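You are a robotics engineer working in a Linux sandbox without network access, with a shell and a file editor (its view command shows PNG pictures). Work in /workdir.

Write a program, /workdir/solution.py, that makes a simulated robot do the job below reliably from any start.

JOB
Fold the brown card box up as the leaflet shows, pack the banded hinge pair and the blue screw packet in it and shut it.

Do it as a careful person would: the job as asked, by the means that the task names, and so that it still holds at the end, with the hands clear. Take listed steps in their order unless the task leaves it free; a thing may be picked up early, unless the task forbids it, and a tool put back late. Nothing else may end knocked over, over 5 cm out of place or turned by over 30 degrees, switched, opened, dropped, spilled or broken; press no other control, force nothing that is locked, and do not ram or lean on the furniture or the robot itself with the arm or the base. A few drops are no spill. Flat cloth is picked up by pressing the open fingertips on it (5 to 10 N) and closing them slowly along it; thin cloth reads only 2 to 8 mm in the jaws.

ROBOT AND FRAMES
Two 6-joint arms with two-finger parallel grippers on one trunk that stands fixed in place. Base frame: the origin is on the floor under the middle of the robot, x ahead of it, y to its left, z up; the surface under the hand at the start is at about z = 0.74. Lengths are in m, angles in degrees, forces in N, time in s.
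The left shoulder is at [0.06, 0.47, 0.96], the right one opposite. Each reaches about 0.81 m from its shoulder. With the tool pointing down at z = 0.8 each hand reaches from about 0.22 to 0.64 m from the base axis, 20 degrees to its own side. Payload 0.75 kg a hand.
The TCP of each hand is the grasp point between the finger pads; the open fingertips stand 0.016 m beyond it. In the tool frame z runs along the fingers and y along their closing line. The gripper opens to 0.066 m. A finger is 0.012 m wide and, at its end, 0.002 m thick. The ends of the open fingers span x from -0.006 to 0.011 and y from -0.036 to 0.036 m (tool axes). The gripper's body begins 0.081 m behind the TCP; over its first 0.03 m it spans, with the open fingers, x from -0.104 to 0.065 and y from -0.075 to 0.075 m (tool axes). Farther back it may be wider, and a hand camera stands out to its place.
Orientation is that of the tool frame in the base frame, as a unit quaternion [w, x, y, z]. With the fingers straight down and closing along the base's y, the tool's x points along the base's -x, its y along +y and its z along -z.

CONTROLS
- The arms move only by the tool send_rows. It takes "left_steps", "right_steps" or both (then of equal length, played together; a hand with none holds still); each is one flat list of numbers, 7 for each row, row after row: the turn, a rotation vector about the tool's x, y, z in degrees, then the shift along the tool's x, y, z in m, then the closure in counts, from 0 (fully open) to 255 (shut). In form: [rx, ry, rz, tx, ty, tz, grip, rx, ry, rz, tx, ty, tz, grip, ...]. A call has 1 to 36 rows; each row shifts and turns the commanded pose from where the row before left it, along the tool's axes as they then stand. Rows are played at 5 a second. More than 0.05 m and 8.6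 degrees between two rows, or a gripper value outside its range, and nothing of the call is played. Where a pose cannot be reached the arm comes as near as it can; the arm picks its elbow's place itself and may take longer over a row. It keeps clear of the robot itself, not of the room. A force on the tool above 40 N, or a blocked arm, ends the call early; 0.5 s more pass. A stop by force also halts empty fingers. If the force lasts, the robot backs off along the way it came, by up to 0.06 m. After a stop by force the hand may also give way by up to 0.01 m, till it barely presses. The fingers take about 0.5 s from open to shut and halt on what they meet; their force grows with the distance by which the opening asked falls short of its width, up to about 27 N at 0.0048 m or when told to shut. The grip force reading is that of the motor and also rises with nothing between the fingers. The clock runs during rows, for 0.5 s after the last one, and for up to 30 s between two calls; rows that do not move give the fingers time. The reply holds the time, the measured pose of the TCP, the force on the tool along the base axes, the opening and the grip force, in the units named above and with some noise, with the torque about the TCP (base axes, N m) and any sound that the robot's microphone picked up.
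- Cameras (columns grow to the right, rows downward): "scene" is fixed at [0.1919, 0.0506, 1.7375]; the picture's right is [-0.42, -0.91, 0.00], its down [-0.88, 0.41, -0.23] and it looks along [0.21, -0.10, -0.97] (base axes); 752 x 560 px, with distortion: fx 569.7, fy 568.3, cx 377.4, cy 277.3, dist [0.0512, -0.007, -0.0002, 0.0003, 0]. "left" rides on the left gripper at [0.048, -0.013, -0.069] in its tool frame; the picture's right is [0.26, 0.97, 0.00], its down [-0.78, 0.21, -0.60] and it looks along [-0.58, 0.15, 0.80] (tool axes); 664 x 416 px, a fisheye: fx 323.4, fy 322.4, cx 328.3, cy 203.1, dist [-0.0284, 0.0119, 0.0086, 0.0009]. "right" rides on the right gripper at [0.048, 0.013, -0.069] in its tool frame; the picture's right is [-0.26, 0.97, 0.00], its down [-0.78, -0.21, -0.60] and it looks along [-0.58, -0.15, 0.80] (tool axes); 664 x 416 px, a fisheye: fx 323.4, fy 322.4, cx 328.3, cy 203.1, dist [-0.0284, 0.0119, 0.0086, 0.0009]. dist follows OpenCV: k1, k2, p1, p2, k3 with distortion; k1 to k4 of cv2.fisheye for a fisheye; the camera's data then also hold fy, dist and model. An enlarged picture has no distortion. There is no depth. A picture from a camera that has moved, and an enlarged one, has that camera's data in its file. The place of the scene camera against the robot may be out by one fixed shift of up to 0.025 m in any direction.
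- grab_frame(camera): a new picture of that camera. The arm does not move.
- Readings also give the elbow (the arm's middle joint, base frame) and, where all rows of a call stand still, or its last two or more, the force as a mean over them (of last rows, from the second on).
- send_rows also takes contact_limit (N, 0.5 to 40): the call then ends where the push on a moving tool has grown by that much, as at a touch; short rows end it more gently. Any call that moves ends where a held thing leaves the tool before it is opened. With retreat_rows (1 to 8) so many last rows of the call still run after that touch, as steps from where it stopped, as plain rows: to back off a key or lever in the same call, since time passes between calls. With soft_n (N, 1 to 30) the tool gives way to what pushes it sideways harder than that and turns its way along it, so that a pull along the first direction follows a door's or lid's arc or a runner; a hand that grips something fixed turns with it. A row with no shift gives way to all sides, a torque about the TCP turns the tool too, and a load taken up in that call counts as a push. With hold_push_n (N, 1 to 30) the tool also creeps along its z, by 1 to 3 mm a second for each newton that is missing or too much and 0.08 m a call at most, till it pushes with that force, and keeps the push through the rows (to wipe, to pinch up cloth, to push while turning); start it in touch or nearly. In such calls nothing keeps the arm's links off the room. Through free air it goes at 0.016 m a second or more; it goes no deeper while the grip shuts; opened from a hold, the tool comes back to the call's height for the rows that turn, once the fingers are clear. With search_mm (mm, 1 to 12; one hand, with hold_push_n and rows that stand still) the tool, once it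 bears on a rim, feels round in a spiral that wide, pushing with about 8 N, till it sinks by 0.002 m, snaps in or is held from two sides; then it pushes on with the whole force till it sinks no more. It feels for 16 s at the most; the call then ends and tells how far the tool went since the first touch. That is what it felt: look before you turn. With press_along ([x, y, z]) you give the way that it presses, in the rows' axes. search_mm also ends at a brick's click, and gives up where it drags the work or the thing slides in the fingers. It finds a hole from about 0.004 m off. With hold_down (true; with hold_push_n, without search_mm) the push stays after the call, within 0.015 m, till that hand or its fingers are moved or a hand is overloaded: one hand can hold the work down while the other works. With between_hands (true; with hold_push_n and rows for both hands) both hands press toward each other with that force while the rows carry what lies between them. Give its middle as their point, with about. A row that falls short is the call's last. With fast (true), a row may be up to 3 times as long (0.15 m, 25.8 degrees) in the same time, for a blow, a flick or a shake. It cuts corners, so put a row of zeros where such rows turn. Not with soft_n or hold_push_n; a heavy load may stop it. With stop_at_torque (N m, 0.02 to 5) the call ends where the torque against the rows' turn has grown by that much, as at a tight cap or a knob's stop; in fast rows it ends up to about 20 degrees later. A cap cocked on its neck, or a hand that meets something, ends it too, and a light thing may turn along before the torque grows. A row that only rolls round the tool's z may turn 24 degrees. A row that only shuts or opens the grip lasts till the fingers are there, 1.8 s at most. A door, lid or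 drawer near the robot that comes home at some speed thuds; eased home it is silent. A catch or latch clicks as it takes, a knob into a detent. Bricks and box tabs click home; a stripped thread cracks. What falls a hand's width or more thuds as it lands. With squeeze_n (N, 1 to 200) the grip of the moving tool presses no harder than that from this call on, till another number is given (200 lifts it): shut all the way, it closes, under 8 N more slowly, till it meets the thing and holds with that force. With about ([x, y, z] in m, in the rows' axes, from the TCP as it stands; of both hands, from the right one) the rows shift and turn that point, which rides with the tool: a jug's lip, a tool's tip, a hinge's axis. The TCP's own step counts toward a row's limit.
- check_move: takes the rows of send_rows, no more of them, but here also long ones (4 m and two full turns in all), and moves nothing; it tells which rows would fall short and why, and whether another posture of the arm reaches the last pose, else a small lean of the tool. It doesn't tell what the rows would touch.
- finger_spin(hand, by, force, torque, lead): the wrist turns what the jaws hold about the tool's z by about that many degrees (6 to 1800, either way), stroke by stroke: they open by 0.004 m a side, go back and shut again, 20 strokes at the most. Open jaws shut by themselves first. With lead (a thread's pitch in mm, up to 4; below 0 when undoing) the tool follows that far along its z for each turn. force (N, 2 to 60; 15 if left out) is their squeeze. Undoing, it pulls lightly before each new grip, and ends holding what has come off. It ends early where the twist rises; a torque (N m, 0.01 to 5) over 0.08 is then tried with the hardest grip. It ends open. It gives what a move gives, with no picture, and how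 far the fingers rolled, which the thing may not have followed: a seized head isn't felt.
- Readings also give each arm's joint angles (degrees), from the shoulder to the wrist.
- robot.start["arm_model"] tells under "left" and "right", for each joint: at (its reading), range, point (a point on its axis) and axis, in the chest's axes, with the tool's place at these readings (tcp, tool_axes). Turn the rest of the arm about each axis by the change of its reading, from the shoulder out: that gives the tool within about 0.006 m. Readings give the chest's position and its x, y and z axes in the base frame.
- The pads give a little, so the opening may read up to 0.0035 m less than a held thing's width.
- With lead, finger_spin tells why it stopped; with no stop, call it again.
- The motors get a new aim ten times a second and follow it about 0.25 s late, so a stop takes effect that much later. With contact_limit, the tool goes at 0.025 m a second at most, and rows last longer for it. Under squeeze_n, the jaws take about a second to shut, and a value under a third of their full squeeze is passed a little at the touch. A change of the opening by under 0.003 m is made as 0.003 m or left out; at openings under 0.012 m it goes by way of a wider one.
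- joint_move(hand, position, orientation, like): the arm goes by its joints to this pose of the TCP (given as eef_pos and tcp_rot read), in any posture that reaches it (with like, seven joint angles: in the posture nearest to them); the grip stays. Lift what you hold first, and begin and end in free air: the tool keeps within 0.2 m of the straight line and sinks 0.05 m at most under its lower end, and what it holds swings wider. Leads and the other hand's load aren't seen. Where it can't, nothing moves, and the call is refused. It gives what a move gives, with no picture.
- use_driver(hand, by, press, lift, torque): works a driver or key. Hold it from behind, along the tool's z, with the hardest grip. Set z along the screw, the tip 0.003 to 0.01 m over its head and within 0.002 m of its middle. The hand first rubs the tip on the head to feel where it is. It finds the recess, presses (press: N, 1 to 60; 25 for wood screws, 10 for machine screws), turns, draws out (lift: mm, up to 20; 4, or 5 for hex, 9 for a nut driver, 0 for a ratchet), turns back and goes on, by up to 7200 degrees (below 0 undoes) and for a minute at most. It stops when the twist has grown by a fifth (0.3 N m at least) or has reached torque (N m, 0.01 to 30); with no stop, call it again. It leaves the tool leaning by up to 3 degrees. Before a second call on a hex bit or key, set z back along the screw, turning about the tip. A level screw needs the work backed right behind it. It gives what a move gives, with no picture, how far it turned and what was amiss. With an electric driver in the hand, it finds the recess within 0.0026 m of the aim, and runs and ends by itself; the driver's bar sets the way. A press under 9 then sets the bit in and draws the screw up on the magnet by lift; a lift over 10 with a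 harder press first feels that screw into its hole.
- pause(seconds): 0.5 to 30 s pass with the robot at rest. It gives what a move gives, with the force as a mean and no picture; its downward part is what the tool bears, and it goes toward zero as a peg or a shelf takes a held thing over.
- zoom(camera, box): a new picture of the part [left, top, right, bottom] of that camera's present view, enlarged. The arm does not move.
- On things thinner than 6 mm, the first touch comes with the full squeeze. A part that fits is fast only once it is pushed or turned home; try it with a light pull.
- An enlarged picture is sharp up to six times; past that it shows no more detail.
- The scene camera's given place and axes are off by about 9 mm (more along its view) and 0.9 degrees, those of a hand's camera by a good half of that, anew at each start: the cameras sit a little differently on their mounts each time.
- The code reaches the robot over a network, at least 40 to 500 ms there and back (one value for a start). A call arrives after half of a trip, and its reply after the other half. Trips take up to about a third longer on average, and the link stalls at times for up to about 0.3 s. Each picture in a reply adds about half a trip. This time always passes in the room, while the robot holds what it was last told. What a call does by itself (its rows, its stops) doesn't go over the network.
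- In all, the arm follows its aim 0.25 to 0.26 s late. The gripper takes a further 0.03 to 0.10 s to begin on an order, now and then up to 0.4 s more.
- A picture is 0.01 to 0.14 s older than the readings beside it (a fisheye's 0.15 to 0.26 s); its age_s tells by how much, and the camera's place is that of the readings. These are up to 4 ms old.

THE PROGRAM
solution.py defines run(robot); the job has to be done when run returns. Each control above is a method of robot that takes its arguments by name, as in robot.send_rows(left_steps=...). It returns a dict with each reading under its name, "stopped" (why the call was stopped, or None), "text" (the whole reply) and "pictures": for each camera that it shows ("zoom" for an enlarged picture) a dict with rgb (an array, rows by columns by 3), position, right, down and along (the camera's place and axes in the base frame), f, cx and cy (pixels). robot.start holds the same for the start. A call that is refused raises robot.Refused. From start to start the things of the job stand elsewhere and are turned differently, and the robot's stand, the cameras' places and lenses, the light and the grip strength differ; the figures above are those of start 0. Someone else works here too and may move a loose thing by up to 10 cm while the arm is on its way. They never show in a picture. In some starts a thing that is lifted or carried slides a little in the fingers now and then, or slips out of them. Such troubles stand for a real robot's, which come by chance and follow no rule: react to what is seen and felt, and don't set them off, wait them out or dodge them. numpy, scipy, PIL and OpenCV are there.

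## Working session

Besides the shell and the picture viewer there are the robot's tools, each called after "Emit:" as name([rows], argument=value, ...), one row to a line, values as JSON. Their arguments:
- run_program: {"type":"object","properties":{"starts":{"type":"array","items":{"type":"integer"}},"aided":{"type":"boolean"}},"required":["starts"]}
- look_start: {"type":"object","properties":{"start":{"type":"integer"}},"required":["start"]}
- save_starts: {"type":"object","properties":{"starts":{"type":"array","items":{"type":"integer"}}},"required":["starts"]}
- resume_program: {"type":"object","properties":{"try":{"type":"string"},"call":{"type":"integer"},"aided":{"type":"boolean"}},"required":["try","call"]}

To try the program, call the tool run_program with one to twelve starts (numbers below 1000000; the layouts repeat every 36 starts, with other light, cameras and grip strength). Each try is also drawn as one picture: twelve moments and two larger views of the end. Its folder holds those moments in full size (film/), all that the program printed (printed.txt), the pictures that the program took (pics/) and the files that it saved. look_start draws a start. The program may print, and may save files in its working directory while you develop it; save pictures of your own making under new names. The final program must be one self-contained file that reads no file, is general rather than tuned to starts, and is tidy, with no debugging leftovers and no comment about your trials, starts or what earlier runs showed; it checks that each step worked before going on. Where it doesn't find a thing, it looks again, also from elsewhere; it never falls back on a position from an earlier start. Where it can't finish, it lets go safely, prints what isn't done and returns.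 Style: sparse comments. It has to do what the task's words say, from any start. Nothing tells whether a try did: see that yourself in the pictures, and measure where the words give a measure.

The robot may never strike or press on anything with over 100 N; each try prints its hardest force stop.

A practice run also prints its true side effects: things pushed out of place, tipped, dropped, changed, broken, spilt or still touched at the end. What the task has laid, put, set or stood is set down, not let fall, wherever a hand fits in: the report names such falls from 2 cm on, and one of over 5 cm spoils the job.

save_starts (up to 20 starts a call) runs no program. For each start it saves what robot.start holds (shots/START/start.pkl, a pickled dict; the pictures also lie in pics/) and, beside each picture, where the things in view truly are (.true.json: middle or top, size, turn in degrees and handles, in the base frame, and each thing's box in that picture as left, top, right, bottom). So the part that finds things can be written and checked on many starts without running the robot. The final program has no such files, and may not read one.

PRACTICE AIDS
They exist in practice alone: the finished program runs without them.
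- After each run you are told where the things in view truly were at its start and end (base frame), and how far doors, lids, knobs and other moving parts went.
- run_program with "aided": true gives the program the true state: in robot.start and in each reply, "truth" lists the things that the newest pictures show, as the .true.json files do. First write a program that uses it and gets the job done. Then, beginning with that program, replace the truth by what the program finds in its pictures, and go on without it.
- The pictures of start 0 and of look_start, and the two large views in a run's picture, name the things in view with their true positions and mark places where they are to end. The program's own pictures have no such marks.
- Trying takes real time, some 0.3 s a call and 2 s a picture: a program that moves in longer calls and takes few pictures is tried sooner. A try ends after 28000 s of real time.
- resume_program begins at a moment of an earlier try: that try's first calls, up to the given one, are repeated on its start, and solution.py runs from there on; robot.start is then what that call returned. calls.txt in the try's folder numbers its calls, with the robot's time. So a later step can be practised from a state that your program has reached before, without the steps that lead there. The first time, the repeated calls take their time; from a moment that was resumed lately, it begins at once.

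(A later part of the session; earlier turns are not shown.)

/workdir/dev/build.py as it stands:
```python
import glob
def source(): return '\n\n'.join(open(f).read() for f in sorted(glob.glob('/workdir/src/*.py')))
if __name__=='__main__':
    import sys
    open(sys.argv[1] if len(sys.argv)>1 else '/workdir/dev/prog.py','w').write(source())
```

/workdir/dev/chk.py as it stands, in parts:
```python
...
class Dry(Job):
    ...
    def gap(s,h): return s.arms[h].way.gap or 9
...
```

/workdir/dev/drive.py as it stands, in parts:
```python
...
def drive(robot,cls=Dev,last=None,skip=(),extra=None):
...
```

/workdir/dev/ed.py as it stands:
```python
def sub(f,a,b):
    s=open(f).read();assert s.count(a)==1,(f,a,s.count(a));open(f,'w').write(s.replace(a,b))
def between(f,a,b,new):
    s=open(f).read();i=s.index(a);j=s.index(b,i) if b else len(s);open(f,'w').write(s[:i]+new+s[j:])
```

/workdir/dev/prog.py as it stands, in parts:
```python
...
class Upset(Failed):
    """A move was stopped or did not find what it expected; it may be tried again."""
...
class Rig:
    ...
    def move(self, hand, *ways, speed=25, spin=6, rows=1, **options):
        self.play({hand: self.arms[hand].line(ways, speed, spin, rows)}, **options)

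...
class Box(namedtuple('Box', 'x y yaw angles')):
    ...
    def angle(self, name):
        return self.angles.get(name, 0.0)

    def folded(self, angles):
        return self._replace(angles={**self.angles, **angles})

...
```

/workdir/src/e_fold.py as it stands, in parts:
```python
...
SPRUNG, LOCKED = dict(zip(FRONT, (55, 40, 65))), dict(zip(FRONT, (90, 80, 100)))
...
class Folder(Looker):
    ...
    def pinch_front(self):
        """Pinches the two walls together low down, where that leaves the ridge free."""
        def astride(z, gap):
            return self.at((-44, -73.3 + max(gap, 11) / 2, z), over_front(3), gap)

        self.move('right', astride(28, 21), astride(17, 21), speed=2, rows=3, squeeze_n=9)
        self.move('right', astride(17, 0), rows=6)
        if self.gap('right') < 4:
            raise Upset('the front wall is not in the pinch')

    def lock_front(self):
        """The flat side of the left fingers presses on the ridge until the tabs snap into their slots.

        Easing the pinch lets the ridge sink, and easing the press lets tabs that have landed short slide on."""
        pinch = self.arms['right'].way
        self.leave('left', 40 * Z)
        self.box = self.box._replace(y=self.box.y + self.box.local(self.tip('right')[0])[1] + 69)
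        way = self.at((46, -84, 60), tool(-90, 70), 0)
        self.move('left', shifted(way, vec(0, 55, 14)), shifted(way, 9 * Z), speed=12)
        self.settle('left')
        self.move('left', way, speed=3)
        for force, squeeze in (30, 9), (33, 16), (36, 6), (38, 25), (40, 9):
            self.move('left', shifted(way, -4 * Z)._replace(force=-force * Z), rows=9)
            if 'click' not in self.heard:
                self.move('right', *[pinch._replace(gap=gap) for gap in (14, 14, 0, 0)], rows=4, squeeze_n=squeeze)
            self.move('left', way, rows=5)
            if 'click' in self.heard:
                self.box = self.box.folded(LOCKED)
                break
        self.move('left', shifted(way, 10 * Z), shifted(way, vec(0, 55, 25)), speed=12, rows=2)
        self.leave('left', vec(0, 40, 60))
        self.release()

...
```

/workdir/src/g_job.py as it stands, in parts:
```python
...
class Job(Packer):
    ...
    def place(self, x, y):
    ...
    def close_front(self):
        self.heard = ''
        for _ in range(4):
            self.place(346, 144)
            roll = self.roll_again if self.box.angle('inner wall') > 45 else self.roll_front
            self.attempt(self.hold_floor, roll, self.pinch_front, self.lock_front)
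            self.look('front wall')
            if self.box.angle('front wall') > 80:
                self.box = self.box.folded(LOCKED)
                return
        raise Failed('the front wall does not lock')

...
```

Emit:
resume_program(try="053_start8", call=371, aided=true)

```text
start 8: the program ran to its end; ended at 1233 s after 82 calls; force stops 0; side effects: none; picture: runs/055_start8/film.png
truly, at the start (base frame, m): brown card box middle [0.319, 0.019, 0.741], turned -8.0 degrees; banded hinge pair middle [0.394, -0.216, 0.749], turned -168.0 degrees; brown card box inside top [0.319, 0.021, 0.743], turned -8.0 degrees; blue screw packet middle [0.519, -0.212, 0.751], turned -133.0 degrees; steel rod middle [0.387, -0.368, 0.809], turned -90.0 degrees; lugged wing middle [0.455, -0.404, 0.805], turned 90.0 degrees; black coil spring middle [0.387, -0.428, 0.791], turned -90.0 degrees; brass finial middle [0.324, -0.368, 0.769], turned -90.0 degrees; parts board middle [0.389, -0.398, 0.765], turned -90.0 degrees; brass tension collar middle [0.324, -0.428, 0.755], turned -90.0 degrees; brown card box back wall middle [0.332, 0.115, 0.741], turned to -0.0 degrees (shut 90.0, open 0.0); brown card box right back ear middle [0.442, 0.099, 0.741], turned to 0.0 degrees (shut 90.0, open 0.0); brown card box right side middle [0.429, 0.004, 0.741], turned to -0.0 degrees (shut 90.0, open 0.0); brown card box lid middle [0.344, 0.206, 0.741], turned to -0.0 degrees (shut 90.0, open 0.0); brown card box left back ear middle [0.221, 0.13, 0.741], turned to 0.0 degrees (shut 90.0, open 0.0); brown card box left side middle [0.208, 0.034, 0.741], turned to -0.0 degrees (shut 90.0, open 0.0)
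truly, at the end (base frame, m): brown card box middle [0.346, 0.154, 0.742], turned 2.0 degrees; banded hinge pair middle [0.394, -0.216, 0.749], turned -168.0 degrees; brown card box inside top [0.346, 0.155, 0.743], turned 2.0 degrees; blue screw packet middle [0.519, -0.212, 0.751], turned -133.0 degrees; brown card box lid flap middle [0.339, 0.429, 0.742], turned to 0.2 degrees (shut 90.0, open 0.0); brown card box wall top middle [0.348, 0.085, 0.792], turned to 74.9 degrees (shut 90.0, open 0.0); brown card box left front ear middle [0.29, 0.084, 0.767], turned to 89.6 degrees (shut 90.0, open 0.0); brown card box front wall middle [0.348, 0.082, 0.767], turned to 89.6 degrees (shut 90.0, open 0.0); brown card box inner wall middle [0.348, 0.089, 0.769], turned to 104.0 degrees (shut 90.0, open 0.0); brown card box lid middle [0.341, 0.342, 0.742], turned to 0.1 degrees (shut 90.0, open 0.0); brown card box left lid wing middle [0.24, 0.342, 0.742], turned to 0.3 degrees (shut 90.0, open 0.0); brown card box right lid wing middle [0.442, 0.348, 0.742], turned to 0.2 degrees (shut 90.0, open 0.0); brown card box left side middle [0.259, 0.151, 0.767], turned to 88.6 degrees (shut 90.0, open 0.0); brown card box back wall middle [0.343, 0.25, 0.742], turned to -0.1 degrees (shut 90.0, open 0.0); brown card box right side middle [0.433, 0.156, 0.767], turned to 88.7 degrees (shut 90.0, open 0.0); steel rod middle [0.387, -0.368, 0.809], turned -90.0 degrees
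truly, parts that move: brown card box back wall turns from 90 (shut) to 0 (open) degrees: -0 at the start, -0.8 to 0.3 on the way, -0.1 at the end; brown card box right back ear turns from 90 (shut) to 0 (open) degrees: 0 at the start, -27.9 to 154.8 on the way, 90.7 at the end; brown card box right side turns from 90 (shut) to 0 (open) degrees: -0 at the start, -0 to 146.5 on the way, 88.7 at the end; brown card box lid turns from 90 (shut) to 0 (open) degrees: -0 at the start, -0.4 to 0.1 on the way, 0.1 at the end; brown card box left back ear turns from 90 (shut) to 0 (open) degrees: 0 at the start, -21.2 to 151.7 on the way, 86.7 at the end; brown card box left side turns from 90 (shut) to 0 (open) degrees: -0 at the start, -0 to 143.7 on the way, 88.6 at the end; brown card box lid flap turns from 90 (shut) to 0 (open) degrees: 0 at the start, 0 to 0.4 on the way, 0.2 at the end; brown card box inner wall turns from 90 (shut) to 0 (open) degrees: -0 at the start, -0.1 to 116.7 on the way, 104 at the end
```

Emit:
resume_program(try="053_start11", call=368, aided=true)

```text
start 11: the program ran to its end; ended at 1321 s after 113 calls; force stops 1, the hardest at 42 N; side effects: none; picture: runs/056_start11/film.png
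truly, at the start (base frame, m): brown card box middle [0.434, 0.248, 0.741], turned -7.0 degrees; banded hinge pair middle [0.369, -0.03, 0.749], turned 105.0 degrees; brown card box inside top [0.435, 0.249, 0.743], turned -7.0 degrees; blue screw packet middle [0.584, -0.062, 0.751], turned 91.0 degrees; brown card box back wall middle [0.447, 0.344, 0.741], turned to -0.0 degrees (shut 90.0, open 0.0); brown card box left back ear middle [0.336, 0.358, 0.741], turned to 0.0 degrees (shut 90.0, open 0.0); brown card box left side middle [0.324, 0.262, 0.741], turned to -0.0 degrees (shut 90.0, open 0.0); steel rod middle [0.487, -0.168, 0.809], turned -90.0 degrees; brass finial middle [0.424, -0.168, 0.769], turned -90.0 degrees; brown card box lid middle [0.459, 0.434, 0.741], turned to -0.0 degrees (shut 90.0, open 0.0); brown card box right back ear middle [0.557, 0.329, 0.741], turned to 0.0 degrees (shut 90.0, open 0.0); brown card box right side middle [0.545, 0.233, 0.741], turned to -0.0 degrees (shut 90.0, open 0.0); brown card box left lid wing middle [0.359, 0.45, 0.741], turned to 0.0 degrees (shut 90.0, open 0.0); brown card box front wall middle [0.422, 0.152, 0.741], turned to -0.0 degrees (shut 90.0, open 0.0); brown card box inner wall middle [0.414, 0.096, 0.741], turned to -0.0 degrees (shut 90.0, open 0.0); brown card box left front ear middle [0.311, 0.166, 0.741], turned to -0.0 degrees (shut 90.0, open 0.0)
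truly, at the end (base frame, m): brown card box middle [0.352, 0.145, 0.742], turned -1.0 degrees; banded hinge pair middle [0.367, -0.09, 0.749], turned -1.0 degrees; brown card box inside top [0.352, 0.146, 0.743], turned -1.0 degrees; blue screw packet middle [0.584, -0.062, 0.751], turned 91.0 degrees; brass finial middle [0.424, -0.168, 0.769], turned -90.0 degrees; brown card box lid flap middle [0.356, 0.42, 0.742], turned to 0.3 degrees (shut 90.0, open 0.0); steel rod middle [0.487, -0.168, 0.809], turned -90.0 degrees; brown card box wall top middle [0.351, 0.076, 0.792], turned to 79.1 degrees (shut 90.0, open 0.0); brass tension collar middle [0.424, -0.228, 0.755], turned -90.0 degrees; brown card box front wall middle [0.351, 0.073, 0.767], turned to 89.5 degrees (shut 90.0, open 0.0); brown card box left front ear middle [0.293, 0.077, 0.767], turned to 89.6 degrees (shut 90.0, open 0.0); brown card box inner wall middle [0.351, 0.08, 0.768], turned to 99.9 degrees (shut 90.0, open 0.0); black coil spring middle [0.487, -0.228, 0.791], turned -90.0 degrees; brown card box lid middle [0.355, 0.333, 0.741], turned to 0.2 degrees (shut 90.0, open 0.0); brown card box left lid wing middle [0.254, 0.337, 0.742], turned to 0.2 degrees (shut 90.0, open 0.0); parts board middle [0.489, -0.198, 0.765], turned -90.0 degrees
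truly, parts that move: brown card box back wall turns from 90 (shut) to 0 (open) degrees: -0 at the start, -1.5 to 1.2 on the way, -0.3 at the end; brown card box left back ear turns from 90 (shut) to 0 (open) degrees: 0 at the start, -36.8 to 148.9 on the way, 73.9 at the end; brown card box left side turns from 90 (shut) to 0 (open) degrees: -0 at the start, -0 to 148.7 on the way, 88.8 at the end; brown card box lid turns from 90 (shut) to 0 (open) degrees: -0 at the start, -1.6 to 1.2 on the way, 0.2 at the end; brown card box right back ear turns from 90 (shut) to 0 (open) degrees: 0 at the start, -27.9 to 156.9 on the way, 79 at the end; brown card box right side turns from 90 (shut) to 0 (open) degrees: -0 at the start, -0 to 146.7 on the way, 88.8 at the end; brown card box left lid wing turns from 90 (shut) to 0 (open) degrees: 0 at the start, 0 to 0.4 on the way, 0.2 at the end; brown card box front wall turns from 90 (shut) to 0 (open) degrees: -0 at the start, -0.2 to 90.5 on the way, 89.5 at the end
```

```bash
cd /workdir; for r in runs/05[456]*; do echo == $r; cut -c1-130 $r/log.txt | sed 's/ @.*[0-9] */ /; s/_front//' | grep -v hold | head -42; done
```

```text
== runs/054_start3
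358 roll_again/sw |r e[2,0,-3] F[-1,-4,2] w66/0 
359 roll_again/mo |r e[1,0,0] F[-2,-4,3] w66/0 
360 roll_again/mo |r e[2,-3,-2] F[-2,-8,2] w66/0 fw79 
361 roll_again/mo |r e[-2,-7,-11] F[-2,-4,3] w51/0 fw65 
362 roll_again/mo |r e[-2,-4,-2] F[-1,-4,6] w44/2 iw80 nfe91 fw74 ns90 ffe92 fs91 
363 roll_again/mo |r e[-1,0,4] F[-2,-3,6] w36/23 iw115 wt13 fw81 
364 roll_again/mo |r e[-1,-2,-1] F[-3,-8,4] w19/2 iw111 wt51 fw89 ffe90 
366 roll_again/mo |r e[-1,-1,1] F[-1,-3,3] w12/3 iw118 wt57 (right hand): SLIP
367 pinch/mo |r e[0,0,5] F[-1,-5,7] w20/4 iw107 ns88 fs88 
368 pinch/mo |r e[0,0,3] F[0,3,2] w10/10 iw121 
369 lock/mo |l e[1,0,-3] F[2,-2,-3] w0/0 wt60 
370 lock/mo |l e[-1,0,-1] F[-2,2,3] w0/0 
371 lock/mo |l e[1,-1,1] F[-3,3,3] w0/0 
372 lock/mo |l e[1,1,3] F[6,-6,27] w0/0 iw104 wt76 
373 lock/mo |r e[1,2,4] F[0,4,-1] w9/17 iw101 wt80 !heard: click, click
374 lock/mo |l e[-1,1,-1] F[0,0,-2] w0/0 
375 lock/mo |l e[1,0,-1] F[3,-1,-4] w0/0 
376 lock/mo |l e[1,-1,0] F[4,-2,-2] w0/0 
377 release/mo |r e[0,2,5] F[0,0,0] w34/0 
378 release/mo |r e[0,0,1] F[-1,-2,-3] w34/0 
379 look/st |l e[0,-1,-1] F[4,1,1] w66/0 |r e[1,0,1] F[4,4,1] w66/0 
LOOK 382 t1011 [-0.1 -0.3 -0.6] fw90-0  agree 0.81
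== runs/055_start8
375 roll_again/sw |r e[2,0,1] F[-2,-3,2] w66/0 
376 roll_again/mo |r e[0,0,0] F[-2,-4,3] w66/0 iw68 fw57 
377 roll_again/mo |r e[0,-2,-1] F[-3,-7,2] w66/0 iw65 fw81 
378 roll_again/mo |r e[-3,-7,-11] F[-1,-3,2] w49/2 iw71 wt44 fw70 
379 roll_again/mo |r e[-3,-3,0] F[-3,-6,9] w45/6 ns89 iw82 wt35 fw80 nfe99 
380 roll_again/mo |r e[-3,0,1] F[-3,-5,7] w33/12 ns92 iw108 wt25 fw86 nfe95 
381 roll_again/mo |r e[-2,-2,-1] F[-3,-7,5] w18/2 ns88 iw104 wt58 fw89 nfe90 
385 roll_again/mo |r e[-1,0,0] F[-6,-14,5] w13/6 iw110 wt63 (right hand): SLIP !row 
386 pinch/mo |r e[0,1,5] F[-3,-7,8] w22/6 iw99 wt59 
387 pinch/mo |r e[1,0,3] F[1,3,1] w11/5 iw113 wt62 
388 lock/mo |l e[0,0,1] F[2,-1,-4] w0/0 iw117 
389 lock/mo |l e[1,1,0] F[-3,2,2] w0/0 
390 lock/mo |l e[1,0,0] F[-2,2,2] w0/0 
391 lock/mo |l e[0,2,1] F[7,-4,25] w0/0 iw104 wt77 
392 lock/mo |r e[2,2,7] F[1,3,0] w10/9 iw101 wt80 !heard: click, click
393 lock/mo |l e[-2,2,-2] F[1,0,-2] w0/0 
394 lock/mo |l e[-2,1,0] F[2,-2,-3] w0/0 
395 lock/mo |l e[-1,0,0] F[2,-1,-2] w0/0 
396 release/mo |r e[4,3,9] F[1,4,0] w34/0 
397 release/mo |r e[4,2,2] F[1,0,-2] w34/0 
398 look/st |l e[2,0,2] F[2,0,-1] w66/0 |r e[0,0,2] F[3,4,2] w66/0 
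LOOK 401 t1110 [2.8 0.6 0.2] fw90-10 BAD agree 0.87
405 roll_again/sw |r e[1,0,1] F[-1,-3,2] w66/0 
406 roll_again/mo |r e[-2,-1,-1] F[-2,-3,2] w66/0 
407 roll_again/mo |r e[2,0,-1] F[-2,-3,2] w66/0 
408 roll_again/mo |r e[-2,-5,-12] F[0,-3,2] w51/0 
409 roll_again/mo |r e[-2,-5,-10] F[0,0,1] w45/0 
410 roll_again/mo |r e[-2,-5,-9] F[-2,-5,1] w30/0 
411 roll_again/mo |r e[0,-3,-5] F[-3,-6,0] w19/0 
412 roll_again/mo |r e[1,-1,-1] F[-3,-9,1] w11/1 
413 pinch/mo |r e[-1,-1,-2] F[-1,-3,1] w22/0 
414 pinch/mo |r e[0,-1,-2] F[2,8,0] w9/16 nbe87 iw103 wt77 
415 lock/mo |l e[-2,2,-1] F[3,-1,-3] w0/26 
416 lock/mo |l e[-1,1,0] F[-2,1,1] w0/26 
417 lock/mo |l e[0,-1,0] F[-3,0,1] w0/26 
418 lock/mo |l e[-1,1,1] F[9,-7,28] w0/26 
419 lock/mo |l e[-3,0,-2] F[2,-1,-3] w0/26 
420 lock/mo |l e[-1,-1,-3] F[2,-2,-3] w0/26 
421 lock/mo |l e[-1,0,-2] F[3,-2,-3] w0/26 
422 release/mo |r e[1,1,3] F[3,7,-1] w34/0 
423 release/mo |r e[2,1,2] F[0,2,-2] w34/0 
424 look/st |l e[2,2,2] F[3,0,-2] w66/0 |r e[1,0,1] F[3,5,1] w66/0 
== runs/056_start11
372 roll_again/sw |r e[1,-2,2] F[-3,-4,2] w66/0 
373 roll_again/mo |r e[2,0,1] F[-3,-4,3] w66/0 fw54 iw44 wt64 
374 roll_again/mo |r e[0,1,-1] F[-3,-8,3] w66/0 fw84 iw40 wt57 
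375 roll_again/mo |r e[-2,-4,-9] F[0,-2,2] w51/1 fw75 wt61 
376 roll_again/mo |r e[-2,-2,-5] F[0,-1,4] w44/1 fw80 iw51 wt69 
377 roll_again/mo |r e[-2,0,-3] F[0,-2,1] w32/4 fw85 iw78 wt60 
378 roll_again/mo |r e[-2,0,-2] F[-1,-6,2] w20/2 fw88 iw71 wt88 
379 roll_again/mo |r e[-2,3,2] F[-2,-7,3] w18/18 
380 pinch/mo |r e[-1,2,5] F[-2,-7,7] w22/4 iw66 wt91 ffe92 
381 pinch/mo |r e[-1,5,5] F[4,11,0] w19/7 iw69 ffe90 
382 lock/mo |l e[-1,1,1] F[2,-2,-3] w0/0 
383 lock/mo |l e[-1,0,1] F[-2,2,2] w0/0 
384 lock/mo |l e[1,-1,1] F[-3,3,4] w0/1 
385 lock/mo |l e[1,0,4] F[7,-8,29] w0/1 
386 lock/mo |r e[-1,4,6] F[-1,0,-5] w19/7 
387 lock/mo |l e[0,0,1] F[1,0,0] w0/0 
388 lock/mo |l e[-1,1,4] F[6,-7,31] w0/0 
389 lock/mo |r e[-2,4,6] F[1,6,-4] w18/14 
390 lock/mo |l e[-2,2,1] F[1,-2,-2] w0/0 iw71 
391 lock/mo |l e[-2,2,5] F[4,-4,35] w0/1 
392 lock/mo |r e[-2,4,6] F[-1,0,-6] w18/8 
393 lock/mo |l e[-2,2,1] F[-1,0,-1] w0/0 
394 lock/mo |l e[-2,2,4] F[5,-4,36] w0/0 
395 lock/mo |r e[-2,4,7] F[0,-1,-6] w17/24 iw74 wt89 
396 lock/mo |l e[-2,2,1] F[-1,1,0] w0/0 
397 lock/mo |l e[-1,2,5] F[5,-5,37] w0/0 iw76 
398 lock/mo |r e[-2,4,7] F[0,0,-6] w17/11 
399 lock/mo |l e[-2,2,1] F[0,0,0] w0/0 
400 lock/mo |l e[0,0,-1] F[3,-2,-4] w0/0 wt87 
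401 lock/mo |l e[1,-1,-1] F[3,-1,-2] w0/0 
402 release/mo |r e[-1,5,10] F[2,3,0] w34/0 iw60 wt82 
403 release/mo |r e[-1,3,1] F[0,0,-3] w34/0 fw52 iw43 wt57 
404 look/st |l e[-1,0,0] F[2,2,0] w66/0 |r e[2,2,-1] F[3,3,0] w66/0 
LOOK 407 t1148 [ 0.5  0.7 -0.2] fw52+3 wt57-17 iw43+22 fbe79+15 nbe74+15  agree 0.72
411 roll_again/sw |r e[1,0,0] F[-2,-4,2] w66/0 
412 roll_again/mo |r e[1,0,0] F[-1,-3,3] w66/0 fw56 wt62 
413 roll_again/mo |r e[0,-2,-2] F[-2,-7,2] w66/1 fw82 wt57 
414 roll_again/mo |r e[-2,-7,-11] F[-1,-2,3] w51/0 fw70 iw46 wt64 
415 roll_again/mo |r e[-2,-4,-3] F[-1,-4,7] w44/1 fs90 fw77 iw55 
416 roll_again/mo |r e[-1,-1,0] F[0,-3,5] w33/8 fw83 iw96 wt38 
417 roll_again/mo |r e[-1,-2,-1] F[-2,-6,4] w19/2 fw88 iw83 wt78 
418 roll_again/mo |r e[-1,1,2] F[-3,-8,3] w15/15 iw87 
```

```bash
cd /workdir; cut -c1-130 runs/056*/log.txt | sed 's/ @[-0-9.,]*//; s/_front//' | grep -v hold | tail -n +43 | grep -v 'lock/mo |l' | head -50
```

```text
419 pinch/mo |r e[-2,0,2] F[-2,-4,3] w21/1 iw78 wt83
420 pinch/mo |r e[-2,2,2] F[5,15,-6] w16/6 iw89 wt79
425 lock/mo |r e[-3,-1,3] F[2,4,-6] w16/8
428 lock/mo |r e[-4,0,5] F[0,3,-5] w15/14
431 lock/mo |r e[-4,0,6] F[0,4,-4] w15/6
434 lock/mo |r e[0,0,0] F[-1,-3,1] w15/6 !row 2 (left hand): the force on the tool passed its limit at 42 N (t
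ATTEMPT stopped in row 2 (left hand): the force on the tool passed its limit at 42 N (the readings are from after the stop); the c
435 back_out/mo |l e[0,0,0] F[-1,0,0] w12/0
436 back_out/mo |l e[0,1,-2] F[4,-2,-3] w12/0
437 back_out/mo |l e[1,1,-1] F[3,-1,-3] w12/0
438 back_out/mo |r e[0,1,0] F[-1,-2,0] w26/2 iw78 wt74
439 back_out/mo |r e[1,0,-3] F[2,8,-2] w26/1 iw74
440 back_out/mo |r e[0,1,-1] F[2,2,-3] w26/1 iw72
441 look/st |l e[-1,0,-1] F[3,0,0] w66/0 |r e[0,0,-2] F[3,3,0] w66/0 fw52 iw52 wt57
LOOK 444 t1236 [-0.   1.4 -0. ] fw52+3 wt57-17 iw52+13 fbe79+15 nbe74+15  agree 0.75
448 tow/to |l e[-6,-6,3] F[-7,-2,16] w65/0
449 tow/to |l e[-7,-7,3] F[-5,-7,18] w65/0
450 slide/mo |l e[2,0,-2] F[-1,1,-4] w66/0 fs88
451 look/st |l e[1,0,0] F[3,1,0] w66/0 |r e[2,0,2] F[-2,-2,0] w66/0
LOOK 454 t1257 [-0.1  1.   0.3] wt57-17 iw51+14 fbe79+15 nbe74+15  agree 0.73
458 roll_again/sw |r e[1,1,2] F[-1,-2,1] w66/0
459 roll_again/mo |r e[1,1,1] F[-2,-4,2] w66/0
460 roll_again/mo |r e[-1,-2,-1] F[-3,-6,2] w66/0 fw81
461 roll_again/mo |r e[-2,-8,-11] F[-1,-3,2] w49/0 fw68 wt59
462 roll_again/mo |r e[-2,-4,-2] F[-1,-5,6] w47/16 fs90 iw82 wt39 ffe92
463 roll_again/mo |r e[-2,-1,4] F[-4,-8,10] w42/24 ns92 fw75 iw98 nfe95 wt25 ffe96
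464 roll_again/mo |r e[-2,3,11] F[-4,-10,13] w40/22 ns89 fw79 iw108 nfe89 wt16
465 roll_again/mo |r e[-2,8,16] F[-2,-5,11] w36/24 fw83 iw118 wt7
466 pinch/mo |r e[-2,0,2] F[-2,-7,5] w22/3 fw89 iw100 wt61 ffe90
468 pinch/mo |r e[-1,2,0] F[2,12,-5] w9/13 iw112 wt68 !row 1 (right hand): SLIP
476 release/mo |r e[2,0,2] F[2,6,-1] w34/0
477 release/mo |r e[1,0,1] F[1,2,-2] w34/0
478 look/st |l e[1,1,-2] F[3,1,0] w66/0 |r e[1,-1,0] F[4,4,1] w66/0
LOOK 481 t1320 [0.2 0.8 0.3] fw90+1 fbe79+15 nbe74+15  agree 0.73
```

```bash
cd /workdir/dev; python - <<'E'
from ed import *
f='../src/e_fold.py'
sub(f,"""        if self.gap('right') < 4:
            raise Upset('the front wall is not in the pinch')
""","""        if self.gap('right') > 12.5:
            self.move('right', astride(17, 0), astride(19, 0)._replace(force=8 * Z), astride(17, 0), rows=7, squeeze_n=200)
        if self.gap('right') < 4:
            raise Upset('the front wall is not in the pinch')
""")
sub(f,"(30, 9), (33, 16), (36, 6), (38, 25), (40, 9):","(30, 9), (33, 27), (35, 6), (35, 27), (36, 9):")
sub(f,"        pinch = self.arms['right'].way\n","        pinch, self.heard = self.arms['right'].way, self.heard\n".replace(", self.heard = self.arms['right'].way, self.heard"," = self.arms['right'].way"))
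f='../src/g_job.py'
sub(f,"""            if self.box.angle('front wall') > 80:
                self.box = self.box.folded(LOCKED)""","""            if self.box.angle('front wall') > (68 if 'click' in self.heard else 80):
                self.box = self.box.folded(LOCKED)""")
sub(f,"""        self.heard = ''
        for _ in range(4):
            self.place(346, 144)
""","""        for _ in range(5):
            self.place(346, 144)
            self.heard = ''
""")
E
python build.py; python chk.py 405 raise_sides fold_ears fold_front | sort -u | head -20
cat > ../solution.py <<'E'
import sys;sys.path.insert(0,'/workdir/dev')
from drive import *
def run(robot): drive(robot)
E
```

```text
## fold_ears 268
## fold_front 402
## raise_sides 5
fold_ear 931 ['hands 22eye/rail']
let_go 873 ['l jump -15']
lock_front 1005 ['hands 21rail/rail']
lock_front 1007 ['hands 21rail/rail']
lock_front 1009 ['hands 21rail/rail']
lock_front 1011 ['hands 21rail/rail']
lock_front 1012 ['hands 21rail/rail']
lock_front 1016 ['hands 21rail/rail']
roll_front 968 ['r rod 11rail']
roll_front 968 ['r rod 9arm']
roll_front 969 ['r rod 14arm']
scoop_front 949 ['r rod 17arm']
scoop_front 950 ['r rod 15arm']
```

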